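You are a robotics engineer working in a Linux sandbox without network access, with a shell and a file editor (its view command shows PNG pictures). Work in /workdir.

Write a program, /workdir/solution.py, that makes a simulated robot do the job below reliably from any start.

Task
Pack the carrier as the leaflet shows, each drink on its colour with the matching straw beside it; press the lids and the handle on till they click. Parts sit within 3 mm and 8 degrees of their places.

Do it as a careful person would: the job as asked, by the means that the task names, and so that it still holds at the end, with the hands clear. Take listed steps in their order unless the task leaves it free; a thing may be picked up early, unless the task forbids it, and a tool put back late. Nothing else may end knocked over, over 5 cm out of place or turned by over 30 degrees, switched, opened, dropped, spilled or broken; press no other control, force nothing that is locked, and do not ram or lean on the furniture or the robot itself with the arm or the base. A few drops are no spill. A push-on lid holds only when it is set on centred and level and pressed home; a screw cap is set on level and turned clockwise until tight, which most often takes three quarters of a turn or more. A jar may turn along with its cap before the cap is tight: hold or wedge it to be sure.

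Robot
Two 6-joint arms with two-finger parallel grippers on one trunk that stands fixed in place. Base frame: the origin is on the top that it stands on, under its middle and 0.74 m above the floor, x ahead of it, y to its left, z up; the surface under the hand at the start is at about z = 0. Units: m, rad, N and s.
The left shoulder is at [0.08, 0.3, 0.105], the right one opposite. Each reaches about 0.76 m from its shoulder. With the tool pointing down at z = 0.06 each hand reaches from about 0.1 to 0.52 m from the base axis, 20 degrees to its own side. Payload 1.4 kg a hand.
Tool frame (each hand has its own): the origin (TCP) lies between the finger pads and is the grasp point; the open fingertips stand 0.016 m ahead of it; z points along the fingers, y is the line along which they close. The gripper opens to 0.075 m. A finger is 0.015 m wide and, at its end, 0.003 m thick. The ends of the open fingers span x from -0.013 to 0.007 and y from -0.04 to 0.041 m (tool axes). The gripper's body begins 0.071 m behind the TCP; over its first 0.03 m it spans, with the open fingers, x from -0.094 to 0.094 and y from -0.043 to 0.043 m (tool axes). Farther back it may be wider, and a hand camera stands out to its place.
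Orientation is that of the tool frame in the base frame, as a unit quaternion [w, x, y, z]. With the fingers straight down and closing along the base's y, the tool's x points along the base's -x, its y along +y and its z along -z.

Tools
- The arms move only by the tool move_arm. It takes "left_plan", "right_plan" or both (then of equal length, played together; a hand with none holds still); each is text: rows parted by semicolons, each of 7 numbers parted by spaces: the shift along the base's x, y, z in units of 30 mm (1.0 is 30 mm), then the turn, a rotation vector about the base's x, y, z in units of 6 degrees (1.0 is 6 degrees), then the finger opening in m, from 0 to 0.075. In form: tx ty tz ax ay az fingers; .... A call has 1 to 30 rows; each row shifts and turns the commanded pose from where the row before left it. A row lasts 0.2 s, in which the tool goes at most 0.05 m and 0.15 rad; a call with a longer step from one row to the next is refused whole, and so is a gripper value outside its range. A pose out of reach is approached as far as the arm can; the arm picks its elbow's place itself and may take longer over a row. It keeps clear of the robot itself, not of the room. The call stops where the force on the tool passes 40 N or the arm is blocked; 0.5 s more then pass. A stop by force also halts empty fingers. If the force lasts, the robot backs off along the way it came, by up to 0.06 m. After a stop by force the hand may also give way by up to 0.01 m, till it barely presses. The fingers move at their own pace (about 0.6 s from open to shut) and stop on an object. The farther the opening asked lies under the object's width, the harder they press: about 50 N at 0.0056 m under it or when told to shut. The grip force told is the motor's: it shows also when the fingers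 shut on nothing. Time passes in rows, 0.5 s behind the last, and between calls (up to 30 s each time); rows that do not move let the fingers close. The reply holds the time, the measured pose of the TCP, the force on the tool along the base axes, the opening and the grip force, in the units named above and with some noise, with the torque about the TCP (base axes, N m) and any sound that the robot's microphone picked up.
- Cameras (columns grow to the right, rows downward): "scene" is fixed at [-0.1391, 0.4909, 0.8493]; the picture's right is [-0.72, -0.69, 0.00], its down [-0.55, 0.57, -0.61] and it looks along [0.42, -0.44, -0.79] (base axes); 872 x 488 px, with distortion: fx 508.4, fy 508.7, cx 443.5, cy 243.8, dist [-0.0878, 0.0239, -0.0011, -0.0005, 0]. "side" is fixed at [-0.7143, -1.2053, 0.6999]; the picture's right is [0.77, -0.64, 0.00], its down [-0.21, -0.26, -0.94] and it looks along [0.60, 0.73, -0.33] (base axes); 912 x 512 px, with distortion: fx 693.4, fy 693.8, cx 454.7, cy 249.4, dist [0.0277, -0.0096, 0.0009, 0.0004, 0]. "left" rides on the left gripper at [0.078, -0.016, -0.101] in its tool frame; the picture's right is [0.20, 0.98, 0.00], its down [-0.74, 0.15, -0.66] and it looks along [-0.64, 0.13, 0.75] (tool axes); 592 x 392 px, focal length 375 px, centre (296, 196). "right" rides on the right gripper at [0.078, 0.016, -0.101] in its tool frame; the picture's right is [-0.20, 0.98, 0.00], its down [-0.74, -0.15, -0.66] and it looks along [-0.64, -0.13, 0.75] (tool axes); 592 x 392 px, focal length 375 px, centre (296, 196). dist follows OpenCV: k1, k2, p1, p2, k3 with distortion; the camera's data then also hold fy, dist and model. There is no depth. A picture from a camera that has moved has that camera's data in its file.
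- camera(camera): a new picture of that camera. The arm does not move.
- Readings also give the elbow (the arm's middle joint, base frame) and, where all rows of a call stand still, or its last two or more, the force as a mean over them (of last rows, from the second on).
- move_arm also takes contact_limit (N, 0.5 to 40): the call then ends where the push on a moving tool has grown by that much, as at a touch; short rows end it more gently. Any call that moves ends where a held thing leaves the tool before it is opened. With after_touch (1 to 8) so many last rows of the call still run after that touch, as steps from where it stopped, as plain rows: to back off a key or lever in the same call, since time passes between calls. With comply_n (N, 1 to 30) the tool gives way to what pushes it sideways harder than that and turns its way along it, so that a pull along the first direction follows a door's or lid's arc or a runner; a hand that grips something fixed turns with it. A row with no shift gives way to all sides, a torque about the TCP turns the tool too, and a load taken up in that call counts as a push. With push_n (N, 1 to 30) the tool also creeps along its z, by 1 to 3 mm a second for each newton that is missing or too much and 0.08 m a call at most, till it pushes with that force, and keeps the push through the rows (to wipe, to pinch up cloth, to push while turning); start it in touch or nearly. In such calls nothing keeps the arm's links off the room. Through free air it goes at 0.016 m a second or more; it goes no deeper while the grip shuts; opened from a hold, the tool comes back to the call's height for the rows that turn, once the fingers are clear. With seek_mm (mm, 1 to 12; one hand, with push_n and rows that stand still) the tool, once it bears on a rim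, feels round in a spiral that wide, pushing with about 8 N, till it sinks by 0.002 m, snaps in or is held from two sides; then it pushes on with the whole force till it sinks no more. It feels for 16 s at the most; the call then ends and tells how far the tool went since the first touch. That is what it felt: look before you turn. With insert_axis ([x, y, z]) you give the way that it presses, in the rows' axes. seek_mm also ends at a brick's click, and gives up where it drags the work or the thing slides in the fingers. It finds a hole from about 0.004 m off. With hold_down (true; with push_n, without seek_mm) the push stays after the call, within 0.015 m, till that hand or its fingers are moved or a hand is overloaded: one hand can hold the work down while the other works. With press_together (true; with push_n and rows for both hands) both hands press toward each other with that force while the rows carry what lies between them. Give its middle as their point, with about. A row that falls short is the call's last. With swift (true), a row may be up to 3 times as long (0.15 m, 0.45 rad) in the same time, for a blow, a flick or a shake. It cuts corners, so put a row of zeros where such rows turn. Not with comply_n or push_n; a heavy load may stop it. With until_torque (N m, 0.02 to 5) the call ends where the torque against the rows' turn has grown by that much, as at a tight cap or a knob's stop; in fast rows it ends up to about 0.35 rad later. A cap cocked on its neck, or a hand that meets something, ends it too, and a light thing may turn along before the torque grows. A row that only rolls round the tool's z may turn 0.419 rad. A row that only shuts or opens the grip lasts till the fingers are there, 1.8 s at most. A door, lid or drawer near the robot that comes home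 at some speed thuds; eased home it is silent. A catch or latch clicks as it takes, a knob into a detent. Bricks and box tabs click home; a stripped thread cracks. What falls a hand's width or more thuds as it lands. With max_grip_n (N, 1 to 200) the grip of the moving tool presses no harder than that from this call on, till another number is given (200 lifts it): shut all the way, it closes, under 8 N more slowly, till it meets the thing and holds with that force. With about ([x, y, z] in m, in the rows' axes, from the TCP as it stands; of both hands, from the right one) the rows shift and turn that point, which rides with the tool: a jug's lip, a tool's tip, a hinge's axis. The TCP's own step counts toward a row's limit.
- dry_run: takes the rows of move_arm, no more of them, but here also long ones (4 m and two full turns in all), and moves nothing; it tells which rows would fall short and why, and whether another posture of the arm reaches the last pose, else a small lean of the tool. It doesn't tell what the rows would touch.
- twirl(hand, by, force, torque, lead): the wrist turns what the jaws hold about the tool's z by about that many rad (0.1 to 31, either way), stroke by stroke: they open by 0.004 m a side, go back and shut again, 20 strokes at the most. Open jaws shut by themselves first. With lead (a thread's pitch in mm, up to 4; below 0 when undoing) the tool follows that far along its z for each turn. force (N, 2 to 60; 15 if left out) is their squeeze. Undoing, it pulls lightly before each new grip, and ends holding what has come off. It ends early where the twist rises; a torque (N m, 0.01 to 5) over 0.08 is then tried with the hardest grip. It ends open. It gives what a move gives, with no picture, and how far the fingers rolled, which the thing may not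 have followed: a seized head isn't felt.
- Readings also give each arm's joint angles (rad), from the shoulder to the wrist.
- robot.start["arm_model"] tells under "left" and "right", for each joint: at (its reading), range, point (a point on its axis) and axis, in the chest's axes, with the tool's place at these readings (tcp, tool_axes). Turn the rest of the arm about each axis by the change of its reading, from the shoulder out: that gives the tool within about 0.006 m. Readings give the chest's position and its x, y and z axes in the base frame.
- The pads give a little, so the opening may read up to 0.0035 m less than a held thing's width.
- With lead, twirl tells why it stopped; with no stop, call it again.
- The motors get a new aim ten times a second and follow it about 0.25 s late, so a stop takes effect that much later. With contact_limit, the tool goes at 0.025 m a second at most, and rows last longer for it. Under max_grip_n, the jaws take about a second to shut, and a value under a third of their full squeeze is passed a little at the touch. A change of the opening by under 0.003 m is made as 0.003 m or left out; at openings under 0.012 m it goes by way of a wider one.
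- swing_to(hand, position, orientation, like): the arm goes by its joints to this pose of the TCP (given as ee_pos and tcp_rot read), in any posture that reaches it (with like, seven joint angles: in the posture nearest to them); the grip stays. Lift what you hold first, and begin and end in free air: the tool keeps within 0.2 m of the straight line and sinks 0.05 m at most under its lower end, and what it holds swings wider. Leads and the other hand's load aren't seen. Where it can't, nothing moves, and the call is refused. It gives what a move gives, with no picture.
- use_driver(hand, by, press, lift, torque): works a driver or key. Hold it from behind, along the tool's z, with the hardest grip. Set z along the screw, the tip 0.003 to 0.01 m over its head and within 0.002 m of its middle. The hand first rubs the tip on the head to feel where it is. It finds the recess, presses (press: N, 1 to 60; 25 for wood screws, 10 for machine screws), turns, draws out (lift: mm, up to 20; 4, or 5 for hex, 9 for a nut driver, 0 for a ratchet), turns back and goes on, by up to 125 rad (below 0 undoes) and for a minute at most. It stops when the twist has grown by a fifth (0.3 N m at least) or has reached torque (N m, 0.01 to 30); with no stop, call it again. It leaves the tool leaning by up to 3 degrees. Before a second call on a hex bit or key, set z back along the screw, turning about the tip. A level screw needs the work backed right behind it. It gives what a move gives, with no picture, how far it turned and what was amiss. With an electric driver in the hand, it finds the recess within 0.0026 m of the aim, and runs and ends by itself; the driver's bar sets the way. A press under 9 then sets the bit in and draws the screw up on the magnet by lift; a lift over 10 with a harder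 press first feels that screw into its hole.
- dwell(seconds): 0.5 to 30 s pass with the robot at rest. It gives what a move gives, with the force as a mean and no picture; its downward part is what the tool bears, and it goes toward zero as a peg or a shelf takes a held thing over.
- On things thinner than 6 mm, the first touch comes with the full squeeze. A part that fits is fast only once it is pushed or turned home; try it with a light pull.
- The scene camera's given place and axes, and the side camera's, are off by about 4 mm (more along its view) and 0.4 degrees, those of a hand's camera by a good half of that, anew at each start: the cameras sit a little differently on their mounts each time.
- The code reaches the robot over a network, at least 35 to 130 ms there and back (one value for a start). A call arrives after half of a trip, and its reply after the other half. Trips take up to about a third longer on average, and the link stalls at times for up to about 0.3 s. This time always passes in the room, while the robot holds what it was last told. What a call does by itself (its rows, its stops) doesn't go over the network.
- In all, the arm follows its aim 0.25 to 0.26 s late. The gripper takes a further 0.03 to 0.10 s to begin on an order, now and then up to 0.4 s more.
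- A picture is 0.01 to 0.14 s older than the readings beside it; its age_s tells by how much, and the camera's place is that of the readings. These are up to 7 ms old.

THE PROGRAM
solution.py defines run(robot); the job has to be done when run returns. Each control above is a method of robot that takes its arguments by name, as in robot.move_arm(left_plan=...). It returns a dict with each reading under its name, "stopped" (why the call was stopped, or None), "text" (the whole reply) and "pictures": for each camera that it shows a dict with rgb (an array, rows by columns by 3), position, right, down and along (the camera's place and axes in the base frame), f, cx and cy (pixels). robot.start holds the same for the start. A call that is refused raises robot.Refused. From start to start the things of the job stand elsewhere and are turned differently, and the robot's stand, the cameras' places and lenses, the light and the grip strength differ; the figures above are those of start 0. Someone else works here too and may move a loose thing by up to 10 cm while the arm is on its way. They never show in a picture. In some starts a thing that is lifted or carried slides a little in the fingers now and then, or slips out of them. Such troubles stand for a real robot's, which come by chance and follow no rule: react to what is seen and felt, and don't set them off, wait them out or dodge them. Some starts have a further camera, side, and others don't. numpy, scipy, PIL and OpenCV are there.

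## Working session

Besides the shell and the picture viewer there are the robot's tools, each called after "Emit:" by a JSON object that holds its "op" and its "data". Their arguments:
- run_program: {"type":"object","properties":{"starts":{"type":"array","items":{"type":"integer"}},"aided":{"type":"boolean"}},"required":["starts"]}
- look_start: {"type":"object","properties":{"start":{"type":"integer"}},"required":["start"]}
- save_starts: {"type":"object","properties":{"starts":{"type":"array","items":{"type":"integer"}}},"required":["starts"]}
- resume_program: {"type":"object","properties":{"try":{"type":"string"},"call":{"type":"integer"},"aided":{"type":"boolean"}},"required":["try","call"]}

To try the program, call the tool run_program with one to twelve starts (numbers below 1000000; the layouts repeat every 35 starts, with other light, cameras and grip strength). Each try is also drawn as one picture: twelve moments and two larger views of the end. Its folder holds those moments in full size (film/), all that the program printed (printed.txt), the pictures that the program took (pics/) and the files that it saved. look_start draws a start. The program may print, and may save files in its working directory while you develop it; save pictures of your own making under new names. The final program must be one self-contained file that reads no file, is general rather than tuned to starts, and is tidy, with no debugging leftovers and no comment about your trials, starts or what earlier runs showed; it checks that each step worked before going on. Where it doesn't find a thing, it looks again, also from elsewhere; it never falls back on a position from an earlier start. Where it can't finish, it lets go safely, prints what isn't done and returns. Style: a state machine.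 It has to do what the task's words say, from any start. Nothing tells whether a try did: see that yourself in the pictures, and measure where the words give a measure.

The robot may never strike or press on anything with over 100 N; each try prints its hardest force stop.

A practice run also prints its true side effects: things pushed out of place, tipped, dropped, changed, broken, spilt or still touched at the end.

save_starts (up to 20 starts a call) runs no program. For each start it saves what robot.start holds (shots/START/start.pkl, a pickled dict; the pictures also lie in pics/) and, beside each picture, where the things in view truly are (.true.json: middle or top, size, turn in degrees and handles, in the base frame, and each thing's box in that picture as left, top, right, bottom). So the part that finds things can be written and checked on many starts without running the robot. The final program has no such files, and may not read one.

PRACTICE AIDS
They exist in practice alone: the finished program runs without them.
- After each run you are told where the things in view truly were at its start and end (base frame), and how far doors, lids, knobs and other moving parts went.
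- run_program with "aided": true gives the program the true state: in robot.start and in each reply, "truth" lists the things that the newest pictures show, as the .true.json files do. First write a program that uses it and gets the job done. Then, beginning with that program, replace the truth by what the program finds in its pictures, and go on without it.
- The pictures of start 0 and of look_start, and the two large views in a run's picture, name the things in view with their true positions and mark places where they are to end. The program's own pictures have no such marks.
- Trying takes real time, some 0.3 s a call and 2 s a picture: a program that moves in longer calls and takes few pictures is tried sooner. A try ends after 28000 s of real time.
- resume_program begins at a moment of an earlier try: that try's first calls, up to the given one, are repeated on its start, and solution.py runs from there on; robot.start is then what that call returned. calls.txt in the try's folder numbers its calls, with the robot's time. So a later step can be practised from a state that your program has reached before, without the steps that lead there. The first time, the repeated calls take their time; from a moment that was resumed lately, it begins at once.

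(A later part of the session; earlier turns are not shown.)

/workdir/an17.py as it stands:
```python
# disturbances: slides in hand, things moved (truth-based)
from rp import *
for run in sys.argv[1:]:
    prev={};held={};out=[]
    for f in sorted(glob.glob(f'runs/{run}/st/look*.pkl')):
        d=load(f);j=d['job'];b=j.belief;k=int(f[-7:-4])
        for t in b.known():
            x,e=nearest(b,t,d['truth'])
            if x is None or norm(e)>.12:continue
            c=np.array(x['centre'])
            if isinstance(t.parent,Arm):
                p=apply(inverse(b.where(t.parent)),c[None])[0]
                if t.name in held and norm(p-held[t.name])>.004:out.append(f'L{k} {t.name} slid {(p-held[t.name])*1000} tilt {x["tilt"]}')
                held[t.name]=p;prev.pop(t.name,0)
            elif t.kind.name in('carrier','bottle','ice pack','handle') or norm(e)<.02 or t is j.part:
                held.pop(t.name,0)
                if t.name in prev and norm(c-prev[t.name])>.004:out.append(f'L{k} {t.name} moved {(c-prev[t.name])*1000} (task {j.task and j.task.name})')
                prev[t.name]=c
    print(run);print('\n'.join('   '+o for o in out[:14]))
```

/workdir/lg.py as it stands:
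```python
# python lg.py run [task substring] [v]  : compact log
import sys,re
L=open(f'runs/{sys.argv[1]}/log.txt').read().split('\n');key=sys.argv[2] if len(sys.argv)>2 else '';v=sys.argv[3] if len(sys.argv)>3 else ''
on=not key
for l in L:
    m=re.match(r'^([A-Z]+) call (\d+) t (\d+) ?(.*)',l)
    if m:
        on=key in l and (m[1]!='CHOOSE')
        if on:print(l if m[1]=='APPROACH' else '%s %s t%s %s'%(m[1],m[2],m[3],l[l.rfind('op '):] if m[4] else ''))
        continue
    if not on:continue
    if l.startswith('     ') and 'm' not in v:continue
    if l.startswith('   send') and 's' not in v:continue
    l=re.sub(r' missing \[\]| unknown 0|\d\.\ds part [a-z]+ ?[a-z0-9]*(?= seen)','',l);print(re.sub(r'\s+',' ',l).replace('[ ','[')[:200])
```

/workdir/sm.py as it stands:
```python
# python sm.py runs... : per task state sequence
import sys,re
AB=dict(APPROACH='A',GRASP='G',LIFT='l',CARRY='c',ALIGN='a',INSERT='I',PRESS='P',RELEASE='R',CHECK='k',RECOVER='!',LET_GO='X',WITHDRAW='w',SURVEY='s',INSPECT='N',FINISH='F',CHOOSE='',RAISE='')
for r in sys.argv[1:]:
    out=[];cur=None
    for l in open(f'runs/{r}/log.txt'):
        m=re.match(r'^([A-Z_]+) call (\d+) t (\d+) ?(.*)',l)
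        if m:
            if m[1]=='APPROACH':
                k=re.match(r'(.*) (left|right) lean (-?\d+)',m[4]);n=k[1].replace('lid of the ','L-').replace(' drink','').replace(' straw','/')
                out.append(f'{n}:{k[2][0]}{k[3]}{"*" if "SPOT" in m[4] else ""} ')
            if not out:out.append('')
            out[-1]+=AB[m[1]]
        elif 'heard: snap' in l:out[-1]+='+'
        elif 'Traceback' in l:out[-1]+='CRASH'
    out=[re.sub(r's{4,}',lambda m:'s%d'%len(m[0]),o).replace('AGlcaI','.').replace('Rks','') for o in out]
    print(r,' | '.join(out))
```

```bash
cd /workdir; python sm.py 014_start{7,1,29,4}; python lg.py 014_start29 "handle" s | sed -n '20,100p'; OMP_NUM_THREADS=1 timeout 500 python an17.py 014_start{7,1,29,4} | grep -v slid
```

```text
014_start7 s9 | green:l15 . | pink:l7 . | blue:l7 . | yellow:l7 . | L-green:l15 .P+ | L-pink:l15 .P+ | L-blue:l15 .P+ | L-yellow:l15 .P+ | bottle:l-0 . | ice pack:l22 . | green/:l38 . | pink/:l45 . | blue/:r22 . | yellow/:l45 . | handle:l68 .P | handle:l15 AGP+NF
014_start1 s11 | green:l22 . | pink:l15 . | blue:l15 . | yellow:l7 . | L-green:r22 .P+ | L-pink:l30 .P+ | L-blue:r22 AGlcawaIP+ | L-yellow:r30 .waIP+ | bottle:l22 . | ice pack:l15 . | green/:r30 .wawawaIw!scaI | pink/:r53 . | blue/:r15 . | yellow/:r38 . | handle:r38 .waIP+NF
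014_start29 s12 | blue:l15 . | green:l7 . | yellow:l15 . | pink:l7 . | L-blue:r22 .P+ | L-green:l22 A!ss | L-green:r30 .waIwaIwaIw!scaIP+ | L-yellow:r15 .P+ | L-pink:r15 .P+ | bottle:l15 . | ice pack:l15 . | blue/:r38 . | green/:r38 . | yellow/:r22 . | pink/:r15 . | handle:r22* . | handle:l53 .P | handle:l22 A!sss | handle:l22 A!ss | handle:l38 A!s7 | handle:l22 A!s4 | handle:l22 A!ss | handle:l22 A!s9 | handle:l22 A!s6 | handle:l22 A!ssNF
014_start4 s12 | pink:l15 . | green:l15 . | yellow:l7 . | blue:l15 . | L-pink:l30 .P+ | L-green:r22 .P+ | L-yellow:r30 .waIP+ | L-blue:r15 .P+ | ice pack:l15 . | bottle:l15 . | pink/:r53 . | green/:r-15 . | yellow/:r38 AGlcawaI | blue/:r15 . | handle:r45 .P+NF
 send 11 tcp [347.2 -263.8 192.4] lag [11. 16.8 -24.4 18. -17.2 13.7] F [-3.8 -2.1 -4.9] op 37.1
CHECK 528 t856 op 37.1
 look 154 right seen 1 true [342. -258. 74.] tilt 0 yaw -150.0 err-vs-host [0.3 -2.2 0.5]
SETBACK set down, to be gripped anew
SURVEY 529 t856 op 37.1
APPROACH call 529 t 856 handle left lean 53 grip (0, 0, 134)  op 33.8
 look 155 left seen 1 true [342. -258. 74.] tilt 0 yaw -150.0 err-vs-host [0.1 -1.6 0.3]
 look 156 left seen 1 true [342. -258. 74.] tilt 0 yaw -150.0 err-vs-host [0.2 -1. 0.4]
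GRASP 537 t875 op 37.8
 look 157 left seen 1 true [342. -258. 74.] tilt 0 yaw -150.0 err-vs-host [-0.2 -0.8 0.3]
 settle 4 steps [2.9 2.7 -2.7] [0.6 -0.1 0.1] -> [-0.6 -0.6 -0. ] [-0.4 0.7 -0.6] 1.2
LIFT 543 t880 op 17.3
 send 11 tcp [348.3 -259.7 172.6] lag [-3.6 16.8 -12.8 2.7 -10.6 10.8] F [-4.4 11.5 -4.3] op 17.3
 look 158 left seen 1 true [343. -258. 110.] tilt 0 yaw -150.0 err-vs-host [-0.1 0. 0.1] | off [-181.2 -245.3 30.7] tilt 0.5 doubt [1.2 1.6 0.9]
CARRY 545 t882 op 17.3
ALIGN 547 t890 op 17.3
 look 159 left seen 1 true [329. 47. 109.] tilt 1 yaw -141.0 err-vs-host [0.9 0.3 0.3] | off [0.1 0. 29.8] tilt 0.2 doubt [0.8 1.2 0.5]
 look 160 left seen 1 true [328. 50. 97.] tilt 1 yaw -141.0 err-vs-host [0.8 -0.6 0.9] | off [0.7 1.9 18.5] tilt 0.6 doubt [0.7 1. 0.4]
 look 161 right seen 1 true [328. 50. 97.] tilt 1 yaw -141.0 err-vs-host [0.6 -0.7 0.8] | off [0.3 2. 18.4] tilt 0.5 doubt [0.5 0.9 0.3]
 settle 2 steps [2.2 -2.8 1.6] [-0.3 -0.6 -0.1] -> [0.6 -0.1 0.1] [0.2 -0. -0. ] 0.8
INSERT 557 t910 op 17.3
 send 8 tcp [336.9 44.2 146.3] lag [0.9 13.7 1.2 -11. 7.8 11. ] F [-0.2 0.4 1.5] op 17.3
 send 7 tcp [336.1 45.8 141.3] lag [-0.3 -18.2 18.3 -29.8 9.1 9. ] F [3.4 -2.2 2.1] op 17.3
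 look 162 left seen 1 true [330. 48. 79.] tilt 0 yaw -141.0 err-vs-host [0.6 -1. 0.9] | off [0.2 -0.4 0.5] tilt 0.2 doubt [0.5 0.9 0.3]
PRESS 560 t915 op 17.3
 send 2 tcp [335.5 45.1 141.6] lag [1.7 -3.7 -15. 0.1 -0.1 3.5] F [-0.3 -0.1 -2.5] op 17.3
 look 163 left seen 1 true [330. 48. 79.] tilt 0 yaw -141.0 err-vs-host [0.4 -1.5 1. ] | off [-0.2 -1. 0.5] tilt 0.3 doubt [0.5 0.8 0.3]
RELEASE 562 t916 op 17.3
 send 1 tcp [336.6 46.3 141.7] lag [-0.6 -3.8 -14.7 0.3 1.4 3.3] F [-2.1 0.9 -1.4] op 29.1
 send 11 tcp [306. 80.2 182.8] lag [10.4 -6.9 -25.3 21.1 -18.8 13.3] F [-1.5 -1.3 -3.7] op 29.1
CHECK 564 t921 op 29.1
 look 164 left seen 0 true [331. 47. 79.] tilt 0 yaw -141.0 err-vs-host [-1. 0. 0.5] | off [0. -0. 0.] tilt 0.0 doubt [0.7 0.7 0.3]
 look 165 left seen 0 true [331. 47. 79.] tilt 0 yaw -141.0 err-vs-host [-1. 0. 0.4] | off [0. -0. 0.] tilt 0.0 doubt [0.7 0.7 0.3]
 look 166 left seen 1 true [331. 47. 79.] tilt 0 yaw -141.0 err-vs-host [-1. 0.1 0.5] | off [0. -0. 0.] tilt 0.1 doubt [0.5 0.6 0.3]
SETBACK set down, to be gripped anew
SURVEY 570 t930 op 29.1
APPROACH call 570 t 930 handle left lean 22 grip (0, 0, 134)  op 29.1
 look 167 left seen 0 true [331. 47. 79.] tilt 0 yaw -141.0 err-vs-host [-1. 0.1 0.5] | off [0. -0. 0.] tilt 0.1 doubt [0.5 0.6 0.3] missing ['handle']
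SETBACK the part isn't where it was
RECOVER 573 t935 op 38.2
SURVEY 576 t941 op 48.2
 look 168 left seen 0 true [331. 47. 79.] tilt 0 yaw -141.0 err-vs-host [-1. 0.1 0.5] | off [0. -0. 0.] tilt 0.1 doubt [0.5 0.6 0.3] missing ['handle']
SURVEY 578 t946 op 48.2
 look 169 left seen 1 true [331. 47. 79.] tilt 0 yaw -141.0 err-vs-host [-0.9 -0. 0.5] | off [0. -0.1 0. ] tilt 0.1 doubt [0.5 0.5 0.3]
SURVEY 580 t951 op 48.2
APPROACH call 580 t 951 handle left lean 22 grip (0, 0, 134)  op 48.2
 look 170 left seen 0 true [331. 47. 79.] tilt 0 yaw -141.0 err-vs-host [-0.9 -0. 0.5] | off [0. -0.1 0. ] tilt 0.1 doubt [0.5 0.5 0.3] missing ['handle']
SETBACK the part isn't where it was
RECOVER 583 t956 op 38.2
SURVEY 586 t962 op 48.2
 look 171 left seen 1 true [331. 47. 79.] tilt 0 yaw -141.0 err-vs-host [-0.7 -0.1 0.4] | off [0.1 -0.2 -0. ] tilt 0.1 doubt [0.4 0.5 0.3]
SURVEY 588 t967 op 48.2
APPROACH call 588 t 967 handle left lean 38 grip (0, 0, 134)  op 48.2
 look 172 left seen 0 true [331. 47. 79.] tilt 0 yaw -141.0 err-vs-host [-0.7 -0.1 0.4] | off [0.1 -0.2 -0. ] tilt 0.1 doubt [0.4 0.5 0.3] missing ['handle']
SETBACK the part isn't where it was
RECOVER 591 t974 op 38.2
SURVEY 594 t980 op 48.2
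 look 173 left seen 0 true [331. 47. 79.] tilt 0 yaw -141.0 err-vs-host [-0.7 -0.1 0.4] | off [0.1 -0.2 -0. ] tilt 0.1 doubt [0.4 0.5 0.3] missing ['handle']
SURVEY 596 t982 op 48.2
 look 174 left seen 0 true [331. 47. 79.] tilt 0 yaw -141.0 err-vs-host [-0.7 -0. 0.4] | off [0.1 -0.2 -0. ] tilt 0.1 doubt [0.4 0.5 0.3] missing ['handle']
SURVEY 598 t987 op 48.2
 look 175 left seen 0 true [331. 47. 79.] tilt 0 yaw -141.0 err-vs-host [-0.7 -0. 0.4] | off [0.1 -0.2 -0. ] tilt 0.1 doubt [0.4 0.5 0.3] missing ['handle']
SURVEY 600 t990 op 48.2
 look 176 left seen 0 true [331. 47. 79.] tilt 0 yaw -141.0 err-vs-host [-0.7 -0. 0.4] | off [0.2 -0.2 -0. ] tilt 0.1 doubt [0.4 0.5 0.3] missing ['handle']
SURVEY 602 t993 op 48.2
 look 177 left seen 0 true [331. 47. 79.] tilt 0 yaw -141.0 err-vs-host [-0.6 -0. 0.4] | off [0.2 -0.2 -0. ] tilt 0.1 doubt [0.4 0.5 0.3] missing ['handle']
SURVEY 604 t997 op 48.2
 look 178 left seen 1 true [331. 47. 79.] tilt 0 yaw -141.0 err-vs-host [-0.6 -0.1 0.4] | off [0.2 -0.2 -0. ] tilt 0.1 doubt [0.4 0.4 0.3]
SURVEY 606 t1002 op 48.2
APPROACH call 606 t 1002 handle left lean 22 grip (0, -25, 134)  op 48.2
 look 179 left seen 0 true [331. 47. 79.] tilt 0 yaw -141.0 err-vs-host [-0.6 -0.1 0.4] | off [0.2 -0.2 -0. ] tilt 0.1 doubt [0.4 0.4 0.3] missing ['handle']
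SETBACK the part isn't where it was
RECOVER 609 t1010 op 38.2
SURVEY 612 t1016 op 48.2
 look 180 left seen 0 true [331. 47. 79.] tilt 0 yaw -141.0 err-vs-host [-0.6 -0.1 0.4] | off [0.2 -0.2 -0. ] tilt 0.1 doubt [0.4 0.4 0.3] missing ['handle']
SURVEY 614 t1022 op 48.2
 look 181 left seen 0 true [331. 47. 79.] tilt 0 yaw -141.0 err-vs-host [-0.6 -0.1 0.4] | off [0.2 -0.2 -0. ] tilt 0.1 doubt [0.4 0.4 0.3] missing ['handle']
SURVEY 616 t1024 op 48.2
 look 182 left seen 1 true [331. 47. 79.] tilt 0 yaw -141.0 err-vs-host [-0.6 -0.1 0.4] | off [0.2 -0.2 -0. ] tilt 0.1 doubt [0.4 0.4 0.2]
SURVEY 618 t1028 op 48.2
APPROACH call 618 t 1028 handle left lean 22 grip (0, -25, 134)  op 48.2
014_start7
014_start1
014_start29
   L53 lid 3 moved [ 56. -16.   0.] (task lid of the green drink)
014_start4
```

```bash
cd /workdir && wc -l src/* && ls runs
```

```text
  208 src/p1_geometry.py
  108 src/p2_parts.py
  309 src/p3_vision.py
  123 src/p4_arm.py
  348 src/p5_belief.py
  309 src/p6_plan.py
   99 src/p7_pilot.py
  370 src/p8_job.py
 1874 total
003_start2
004_start2
005_start2
005_start37
005_start5
006_start2
007_start2
007_start25
007_start37
007_start8
008_start2
009_start2
010_start2
010_start5
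010_start8
011_start0
011_start1
011_start2
011_start3
011_start4
011_start5
011_start6
011_start7
012_start1
012_start10
012_start29
012_start7
013_start2
014_start1
014_start29
014_start4
014_start7
rp
```

```bash
cd /workdir && cat src/p1_geometry* src/p2_parts*
```

```text
"""Pack the drinks carrier as its leaflet shows.

The hand cameras' pictures are matched against outlines of the known parts. One Kalman filter turns
the matches into the poses of all parts and a calibration of both arms. Grips and routes are planned
against that belief, and a state machine takes the parts in the leaflet's order, checking each step.
Lengths are in metres and angles in radians, except where a table says millimetres or degrees.
"""
import contextlib
import itertools
from dataclasses import dataclass, field
from enum import Enum

import cv2
import numpy as np
from scipy.ndimage import gaussian_filter1d, maximum_filter1d
from scipy.spatial import ConvexHull, cKDTree
from scipy.spatial.transform import Rotation

MM = 0.001
DEG = np.pi / 180
X_AXIS, Y_AXIS, UP = np.eye(3)
RANDOM = np.random.default_rng(0)
norm = np.linalg.norm
inverse = np.linalg.inv


# ---------------------------------------------------------------- poses and solids

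def pose(place=(0, 0, 0), turn=(0, 0, 0)):
    """4x4 poses from places and rotation vectors."""
    place, turn = np.broadcast_arrays(np.asarray(place, float), np.asarray(turn, float))
    result = np.zeros(place.shape[:-1] + (4, 4))
    result[..., :3, :3] = Rotation.from_rotvec(np.array(turn).reshape(-1, 3)).as_matrix().reshape(place.shape + (3,))
    result[..., :3, 3] = place
    result[..., 3, 3] = 1
    return result


def frame(x, y, z, place):
    """4x4 poses from three axes and a place."""
    result = np.zeros(np.shape(place)[:-1] + (4, 4))
    result[..., :3, :] = np.stack(np.broadcast_arrays(x, y, z, place), -1)
    result[..., 3, 3] = 1
    return result


def about(axis, angles):
    return pose(turn=np.multiply.outer(angles, axis))


def step(twist):
    return pose(twist[..., :3], twist[..., 3:])


def twist_of(change):
    return np.r_[change[:3, 3], Rotation.from_matrix(change[:3, :3]).as_rotvec()]


def apply(where, points):
    return points @ np.swapaxes(where[..., :3, :3], -1, -2) + where[..., None, :3, 3]


def adjoint(where):
    """Carries a twist (shift, turn) from the frame `where` into its parent frame."""
    axes = where[:3, :3]
    return np.block([[axes, np.cross(where[:3, 3], axes.T).T], [np.zeros((3, 3)), axes]])


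def step_rates(parent, twist):
    """The twists in the outer frame that the six numbers of `twist` give the pose parent @ step(twist)."""
    return np.c_[adjoint(parent)[:, :3], adjoint(parent @ pose(twist[:3], twist[3:] / 2))[:, 3:]]


def unit(vectors):
    return vectors / np.maximum(norm(vectors, axis=-1, keepdims=True), 1e-12)


def spread(shift_mm, turn_deg):
    """Covariance of a twist."""
    return np.diag(np.r_[np.broadcast_to(shift_mm, 3) * MM, np.broadcast_to(turn_deg, 3) * DEG] ** 2)


def thinned(points, spacing):
    """Indices of one point from each cell of a grid."""
    return np.sort(np.unique(np.floor(points / spacing).astype(int), axis=0, return_index=True)[1])


class Solid:
    """A convex body: its corners, bounding planes and points spread over its skin. One with a colour is
    looked for in pictures; `look` tells how its outline shows, if not by that colour ("" for not at all)."""

    def __init__(self, corners_mm, colour=None, look=None):
        self.colour, self.look = colour, colour if look is None else look
        self.corners = np.asarray(corners_mm, float) * MM
        hull = ConvexHull(self.corners)
        faces = self.corners[hull.simplices]
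        areas = norm(np.cross(faces[:, 1] - faces[:, 0], faces[:, 2] - faces[:, 0]), axis=1)
        bevels = unit(np.array([n for n in itertools.product((0, -1, 1), repeat=3) if any(n)], float))
        normals = []
        for normal in np.vstack([hull.equations[np.argsort(-areas)[:100], :3], bevels]):
            if not normals or (np.array(normals) @ normal).max() < 0.975:
                normals.append(normal)
        self.normals = np.array(normals)
        self.offsets = (self.corners @ self.normals.T).max(0)
        self.middle = (self.corners.min(0) + self.corners.max(0)) / 2
        self.radius = norm(self.corners - self.middle, axis=1).max()
        count = int(areas.sum() / (4 * MM) ** 2)
        shares = RANDOM.dirichlet([0.5] * 3, count)[..., None]
        skin = np.vstack([self.corners, (faces[RANDOM.choice(len(faces), count, p=areas / areas.sum())] * shares).sum(1)])
        self.skin = skin[thinned(skin - self.middle, 9 * MM)]

    def gap(self, points):
        """How far the points lie outside (never more than their true distance)."""
        return (points @ self.normals.T - self.offsets).max(-1)

    def crossed(self, start, ends, grow=0.0, reach=1.0):
        """Whether the lines from start to the ends, scaled by reach, pass through the body."""
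        outside = self.normals @ start - self.offsets - grow
        rate = (ends - start) @ self.normals.T
        at = -outside / np.where(np.abs(rate) < 1e-12, 1e-12, rate)
        return np.where(rate < 0, at, 0).max(1) < np.where(rate >= 0, at, reach).min(1).clip(None, reach)


def lathe(profile, colour=None, look=None, at=(0, 0)):
    """A round solid from (radius, height) pairs in mm."""
    angles = np.arange(48) * 2 * np.pi / 48
    return Solid([(at[0] + r * np.cos(a), at[1] + r * np.sin(a), z) for r, z in profile for a in angles], colour, look)


def block(low, high, rounding=0.0, colour=None, look=None):
    """A box between two corners in mm, its edges rounded by one radius or one for each axis."""
    low, high = np.array(low, float) + rounding, np.array(high, float) - rounding
    octant = np.unique(unit(np.array([n for n in itertools.product((0, 1, 2), repeat=3) if any(n)], float)), axis=0)
    corners = [np.where(side, high + octant * rounding, low - octant * rounding) for side in itertools.product((0, 1), repeat=3)]
    return Solid(np.unique(np.vstack(corners).round(3), axis=0), colour, look)


def loop(middle, half, rounding):
    """Points and outward normals, about 3 mm apart, round a level rounded rectangle given in mm."""
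    angles = np.arange(64) * 2 * np.pi / 64 + np.pi / 64
    ways = np.c_[np.cos(angles), np.sin(angles)]
    corners = np.sign(ways) * (np.array(half, float) - rounding) + ways * rounding
    corners = np.vstack([corners, corners[:1]])
    run = np.r_[0, norm(np.diff(corners, axis=0), axis=1).cumsum()]
    at = np.linspace(0, run[-1], int(run[-1] / 3), endpoint=False)
    here, ahead, behind = (np.stack([np.interp(at + d, run, c, period=run[-1]) for c in corners.T], 1) for d in (0, 0.5, -0.5))
    return (np.c_[here, 0 * at] + middle) * MM, unit(np.cross(np.c_[ahead - behind, 0 * at], UP))


# ---------------------------------------------------------------- the arms' build

UPPER_ARM, FOREARM, FOREARM_RISE, WRIST, HAND, CRANK, SHOULDER_OUT = 0.264, 0.245, 0.06, 0.074, 0.1663, 0.044, 0.02
JOINTS = [0, 1, 3, 4, 5, 6]
JOINT_ZERO = np.array([0, 0, 0, 0, np.pi / 2, 0])
JOINT_SIGN = {"left": np.array([-1, 1, 1, 1, 1, -1]), "right": np.array([1, 1, 1, 1, -1, 1])}


def forward(q):
    """Tool poses over the arm's base, and the joints' axes and places, for joint angles of any batch shape."""
    sin, cos = np.sin(q)[..., None], np.cos(q)[..., None]
    out = cos[..., 0, :] * X_AXIS + sin[..., 0, :] * Y_AXIS
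    side = np.cross(UP, out)

    def pitched(angle):
        return np.sin(angle)[..., None] * out + np.cos(angle)[..., None] * UP

    _, upper, fore, wrist = np.moveaxis(np.cumsum(q[..., :4] * [0, 1, 1, 1], -1), -1, 0)
    shoulder = SHOULDER_OUT * out
    elbow = shoulder + UPPER_ARM * pitched(upper)
    bend = elbow + FOREARM * pitched(fore) + FOREARM_RISE * pitched(fore - np.pi / 2)
    swivel = bend + WRIST * pitched(wrist)
    under = pitched(wrist + np.pi / 2)
    z = cos[..., 4, :] * pitched(wrist) + sin[..., 4, :] * side
    x = cos[..., 5, :] * under + sin[..., 5, :] * np.cross(z, under)
    axes = np.stack([UP + 0 * out, side, side, side, -under, z], -2)
    places = np.stack([0 * out, shoulder, elbow, bend, swivel, swivel], -2)
    return frame(x, np.cross(z, x), z, swivel + HAND * z + CRANK * x), axes, places


def backward(tool):
    """Joint angles for tool poses over the arm's base; NaN where out of reach."""
    x, z = tool[..., :3, 0], tool[..., :3, 2]
    swivel = tool[..., :3, 3] - HAND * z - CRANK * x
    heading = np.arctan2(swivel[..., 1], swivel[..., 0])
    out = np.stack([np.cos(heading), np.sin(heading), 0 * heading], -1)
    wrist = np.pi / 2 + np.arctan2(-z[..., 2], (z * out).sum(-1))
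    ahead = (swivel * out).sum(-1) - SHOULDER_OUT - WRIST * np.sin(wrist)
    above = swivel[..., 2] - WRIST * np.cos(wrist)
    span = np.hypot(FOREARM, FOREARM_RISE)
    folded = (ahead ** 2 + above ** 2 - UPPER_ARM ** 2 - span ** 2) / (2 * UPPER_ARM * span)
    fold = np.arccos(np.where(np.abs(folded) < 0.98, folded, np.nan))
    upper = np.arctan2(ahead, above) - np.arctan2(span * np.sin(fold), UPPER_ARM + span * np.cos(fold))
    elbow = fold + np.arctan2(FOREARM_RISE, FOREARM)
    under = np.cos(wrist)[..., None] * out - np.sin(wrist)[..., None] * UP
    swing = np.arcsin(np.clip((z * np.cross(UP, out)).sum(-1), -1, 1))
    roll = np.arctan2((x * np.cross(z, under)).sum(-1), (x * under).sum(-1))
    return np.stack([heading, upper, elbow, wrist - upper - elbow, swing, roll], -1)


def weight_torque(q):
    """Rough torque of the arm's own weight on each joint, by which the links sag."""
    tool, axes, places = forward(q)
    loads = [(1, 1.2, places[..., 1:3, :].mean(-2)), (2, 1.0, places[..., 2:4, :].mean(-2)), (3, 0.4, places[..., 4, :]),
             (4, 0.4, places[..., 5, :]), (5, 0.7, (tool @ [0.05, 0, -0.1, 1])[..., :3])]
    return sum((np.arange(6) <= joint) * mass * 9.81 * (np.cross(UP, at[..., None, :] - places) * axes).sum(-1)
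               for joint, mass, at in loads)


# ---------------------------------------------------------------- the hand and the parts (mm)

OPEN = 0.075
CAMERA_PLACE, CAMERA_ALONG = np.array([0.078, -0.0162, -0.101]), unit(np.array([-0.6427, 0.1332, 0.7544]))
FINGER_CUTS = [(14.9, 6.4, -4.2, 0, 2.8), (2.2, 7.5, -15.9, 0, 2.9), (-12.7, 6.9, -29.2, 0.8, 7.4), (-55.1, 6.8, -66.2, 3.2, 25.2),
               (-71, 7.5, -66, 3.2, 24.8)]
HEEL_CUTS = [(-24, -30, -46, 1, 12), (-49, -30, -95, 3, 24), (-71, -30, -95, 3, 25)]


def camera_mount(side):
    mirror = [1, 1 if side == "left" else -1, 1]
    along = CAMERA_ALONG * mirror
    right = unit(np.cross(UP, along)) * -1
    return frame(right, np.cross(along, right), along, CAMERA_PLACE * mirror)


def finger(sign, cuts):
    """A piece of a finger, from cuts (z, x near, x far, y inner, y outer)."""
    return Solid([(x, sign * y, z) for z, *xs, inner, outer in cuts for x in xs for y in (inner, outer)], "grey")


def palm(side):
    """Rail, motor, the camera's strut and the camera."""
    y = -16 if side == "left" else 16
    return [block((-95, -45, -105), (4, 45, -69)), lathe([(33, -100), (33, -190)], at=(-44, 0)),
            block((-20, y - 8, -125), (70, y + 8, -103)), block((60, y - 16, -124), (95, y + 16, -85), 5)]


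FINGERS = {sign: [finger(sign, cuts) for cuts in (FINGER_CUTS[:3], FINGER_CUTS[2:])] for sign in (-1, 1)}
HEELS = {sign: finger(sign, HEEL_CUTS) for sign in (-1, 1)}
PALMS = {side: palm(side) for side in JOINT_SIGN}

COLOURS = {"green": (1, 1), "blue": (1, -1), "yellow": (-1, -1), "pink": (-1, 1)}
FLOOR, TRAY = 7.7, 3.0
WELLS = {colour: (61 * x, 43 * y) for colour, (x, y) in COLOURS.items()}
SOCKETS = {colour: (111 * x, 66 * y) for colour, (x, y) in COLOURS.items()}
RIMS = ([((*at, 26.7), (26.7, 26.7), 26.7) for at in WELLS.values()] + [((*at, 43), (9.1, 9.1), 9.1) for at in SOCKETS.values()]
        + [((107, 0, 22.6), (17.1, 17.1), 17.1), ((0, 0, 24.7), (14.1, 38.1), 5.5)] + [((0, y, 22.8), (9.95, 8.9), 5.2) for y in (-68, 68)])


def ring(middle, half, rounding):
    x, y, z = middle
    points = loop((x, y, 0), np.add(half, 1), rounding + 1)[0] / MM
    return Solid(np.vstack([points, points + z * UP]))


@dataclass(eq=False)
class Grip:
    """A place to hold a part (mm), the axis that the fingers close along, the width there, and how much it is disliked."""
    point: tuple
    axis: np.ndarray
    width: float
    cost: float = 0.0


@dataclass(eq=False)
class Kind:
    """A sort of part. Its frame has the origin under its middle and z up; the first solid is the one searched for."""
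    name: str
    solids: list
    grips: list = field(default_factory=list)
    round: bool = True
    squeeze: float = 25.0                        # N
    max_tilt: float = 50 * DEG                   # while carried
    easy_lean: float = 35 * DEG                  # of the hand that holds it
    depth: float = 0.0                           # how far it goes down into its seat
    press: float = 0.0                           # N to press it home, if it clicks
    stand: list = field(default_factory=list)    # the sleeves it is handed out in
    rims: dict = field(default_factory=dict)     # level edges that are no part of its silhouette
    marks: dict = field(default_factory=dict)    # points of another colour

    def __post_init__(self):
        self.skin = np.vstack([solid.skin for solid in self.solids])
        self.foot = self.skin[self.skin[:, 2] < 25 * MM]


def circles(*rings):
    """Points and outward normals of level circles, each given as (radius, height)."""
    return [np.vstack(column) for column in zip(*(loop((0, 0, z), (r, r), r) for r, z in rings))]


def drink(colour):
    solids = [lathe([(21.5, 1.1), (26.5, 76)], colour, "plain"), lathe([(26.5, 76), (27, 81.4)]), lathe([(20, 80), (23, 85)])]
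    rims = {"plain": circles((26.1, 81.4)), "richer": circles((22.2, 21.2), (24.1, 51.15)), "paler": circles((22.9, 33.6), (24.8, 62.55))}
    return Kind("drink", solids, [Grip((0, 0, 72), Y_AXIS, 52)], squeeze=15, max_tilt=12 * DEG, depth=19 * MM, rims=rims)


def straw(colour):
    return Kind("straw", [lathe([(6, 0), (6, 150)], colour)], [Grip((0, 0, z), Y_AXIS, 12, (z - 70) / 100) for z in (70, 85, 100, 115, 135)],
                squeeze=15, depth=35.3 * MM, stand=[lathe([(9.9, 0.3), (9.9, 30.2)], "grey")])


LID = Kind("lid", [lathe([(29.6, 0), (29.6, 8.3)], "white", "grey"), lathe([(21, 8), (17.8, 22.2)], "white", "grey")],
           [Grip((0, 0, z), Y_AXIS, 39, (z - 25) / 10) for z in (25.5, 28)], easy_lean=28 * DEG, depth=6 * MM, press=32,
           rims={"lit face": circles((17.8, 22.2), (29.7, 8.1))})
BOTTLE = Kind("bottle", [lathe([(14, 0), (14, 51), (10.5, 59)], "brown", "plain"), lathe([(9, 59), (9, 72)], "white", "grey")],
              [Grip((0, 0, 53), Y_AXIS, 28), Grip((0, 0, 76), Y_AXIS, 18, 1.0)], depth=15 * MM)
PACK = Kind("ice pack", [block((-11.2, -35.3, 0), (11.2, 35.3, 70), 5.5, "blue")], [Grip((0, 0, z), X_AXIS, 22, (z - 58) / 20) for z in (58, 68)],
            round=False, depth=17 * MM)
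HANDLE = Kind("handle", [block((-9.2, -75, 125), (9.2, 75, 142.5), 5.3, "orange")]
              + [block((-7, y - 6, 0), (7, y + 6, 132), (2, 2, 0), "orange") for y in (-68, 68)],
              [Grip((0, y, 134), X_AXIS, 18, (y / 35) ** 2) for y in (0, -25, 25, -50, 50)] + [Grip((0, y, 134), UP, 17, 1 + (y / 35) ** 2) for y in (0, -30, 30)],
              round=False, squeeze=200, depth=15 * MM, press=34, stand=[block((-11, y - 10, 0), (11, y + 10, 13)) for y in (-68, 68)])
CARRIER = Kind("carrier", [block((-129, -84, 0), (129, 84, 21.5), (11, 11, 0), "teal", "")] + [ring(*rim) for rim in RIMS], round=False,
               rims={"rim": [np.vstack(column) for column in zip(*(loop(*rim) for rim in RIMS))], "teal": loop((0, 0, 22), (128.6, 83.6), 11)},
               marks={colour: loop((*at, FLOOR), (8, 8), 8)[0] for colour, at in WELLS.items()})
```

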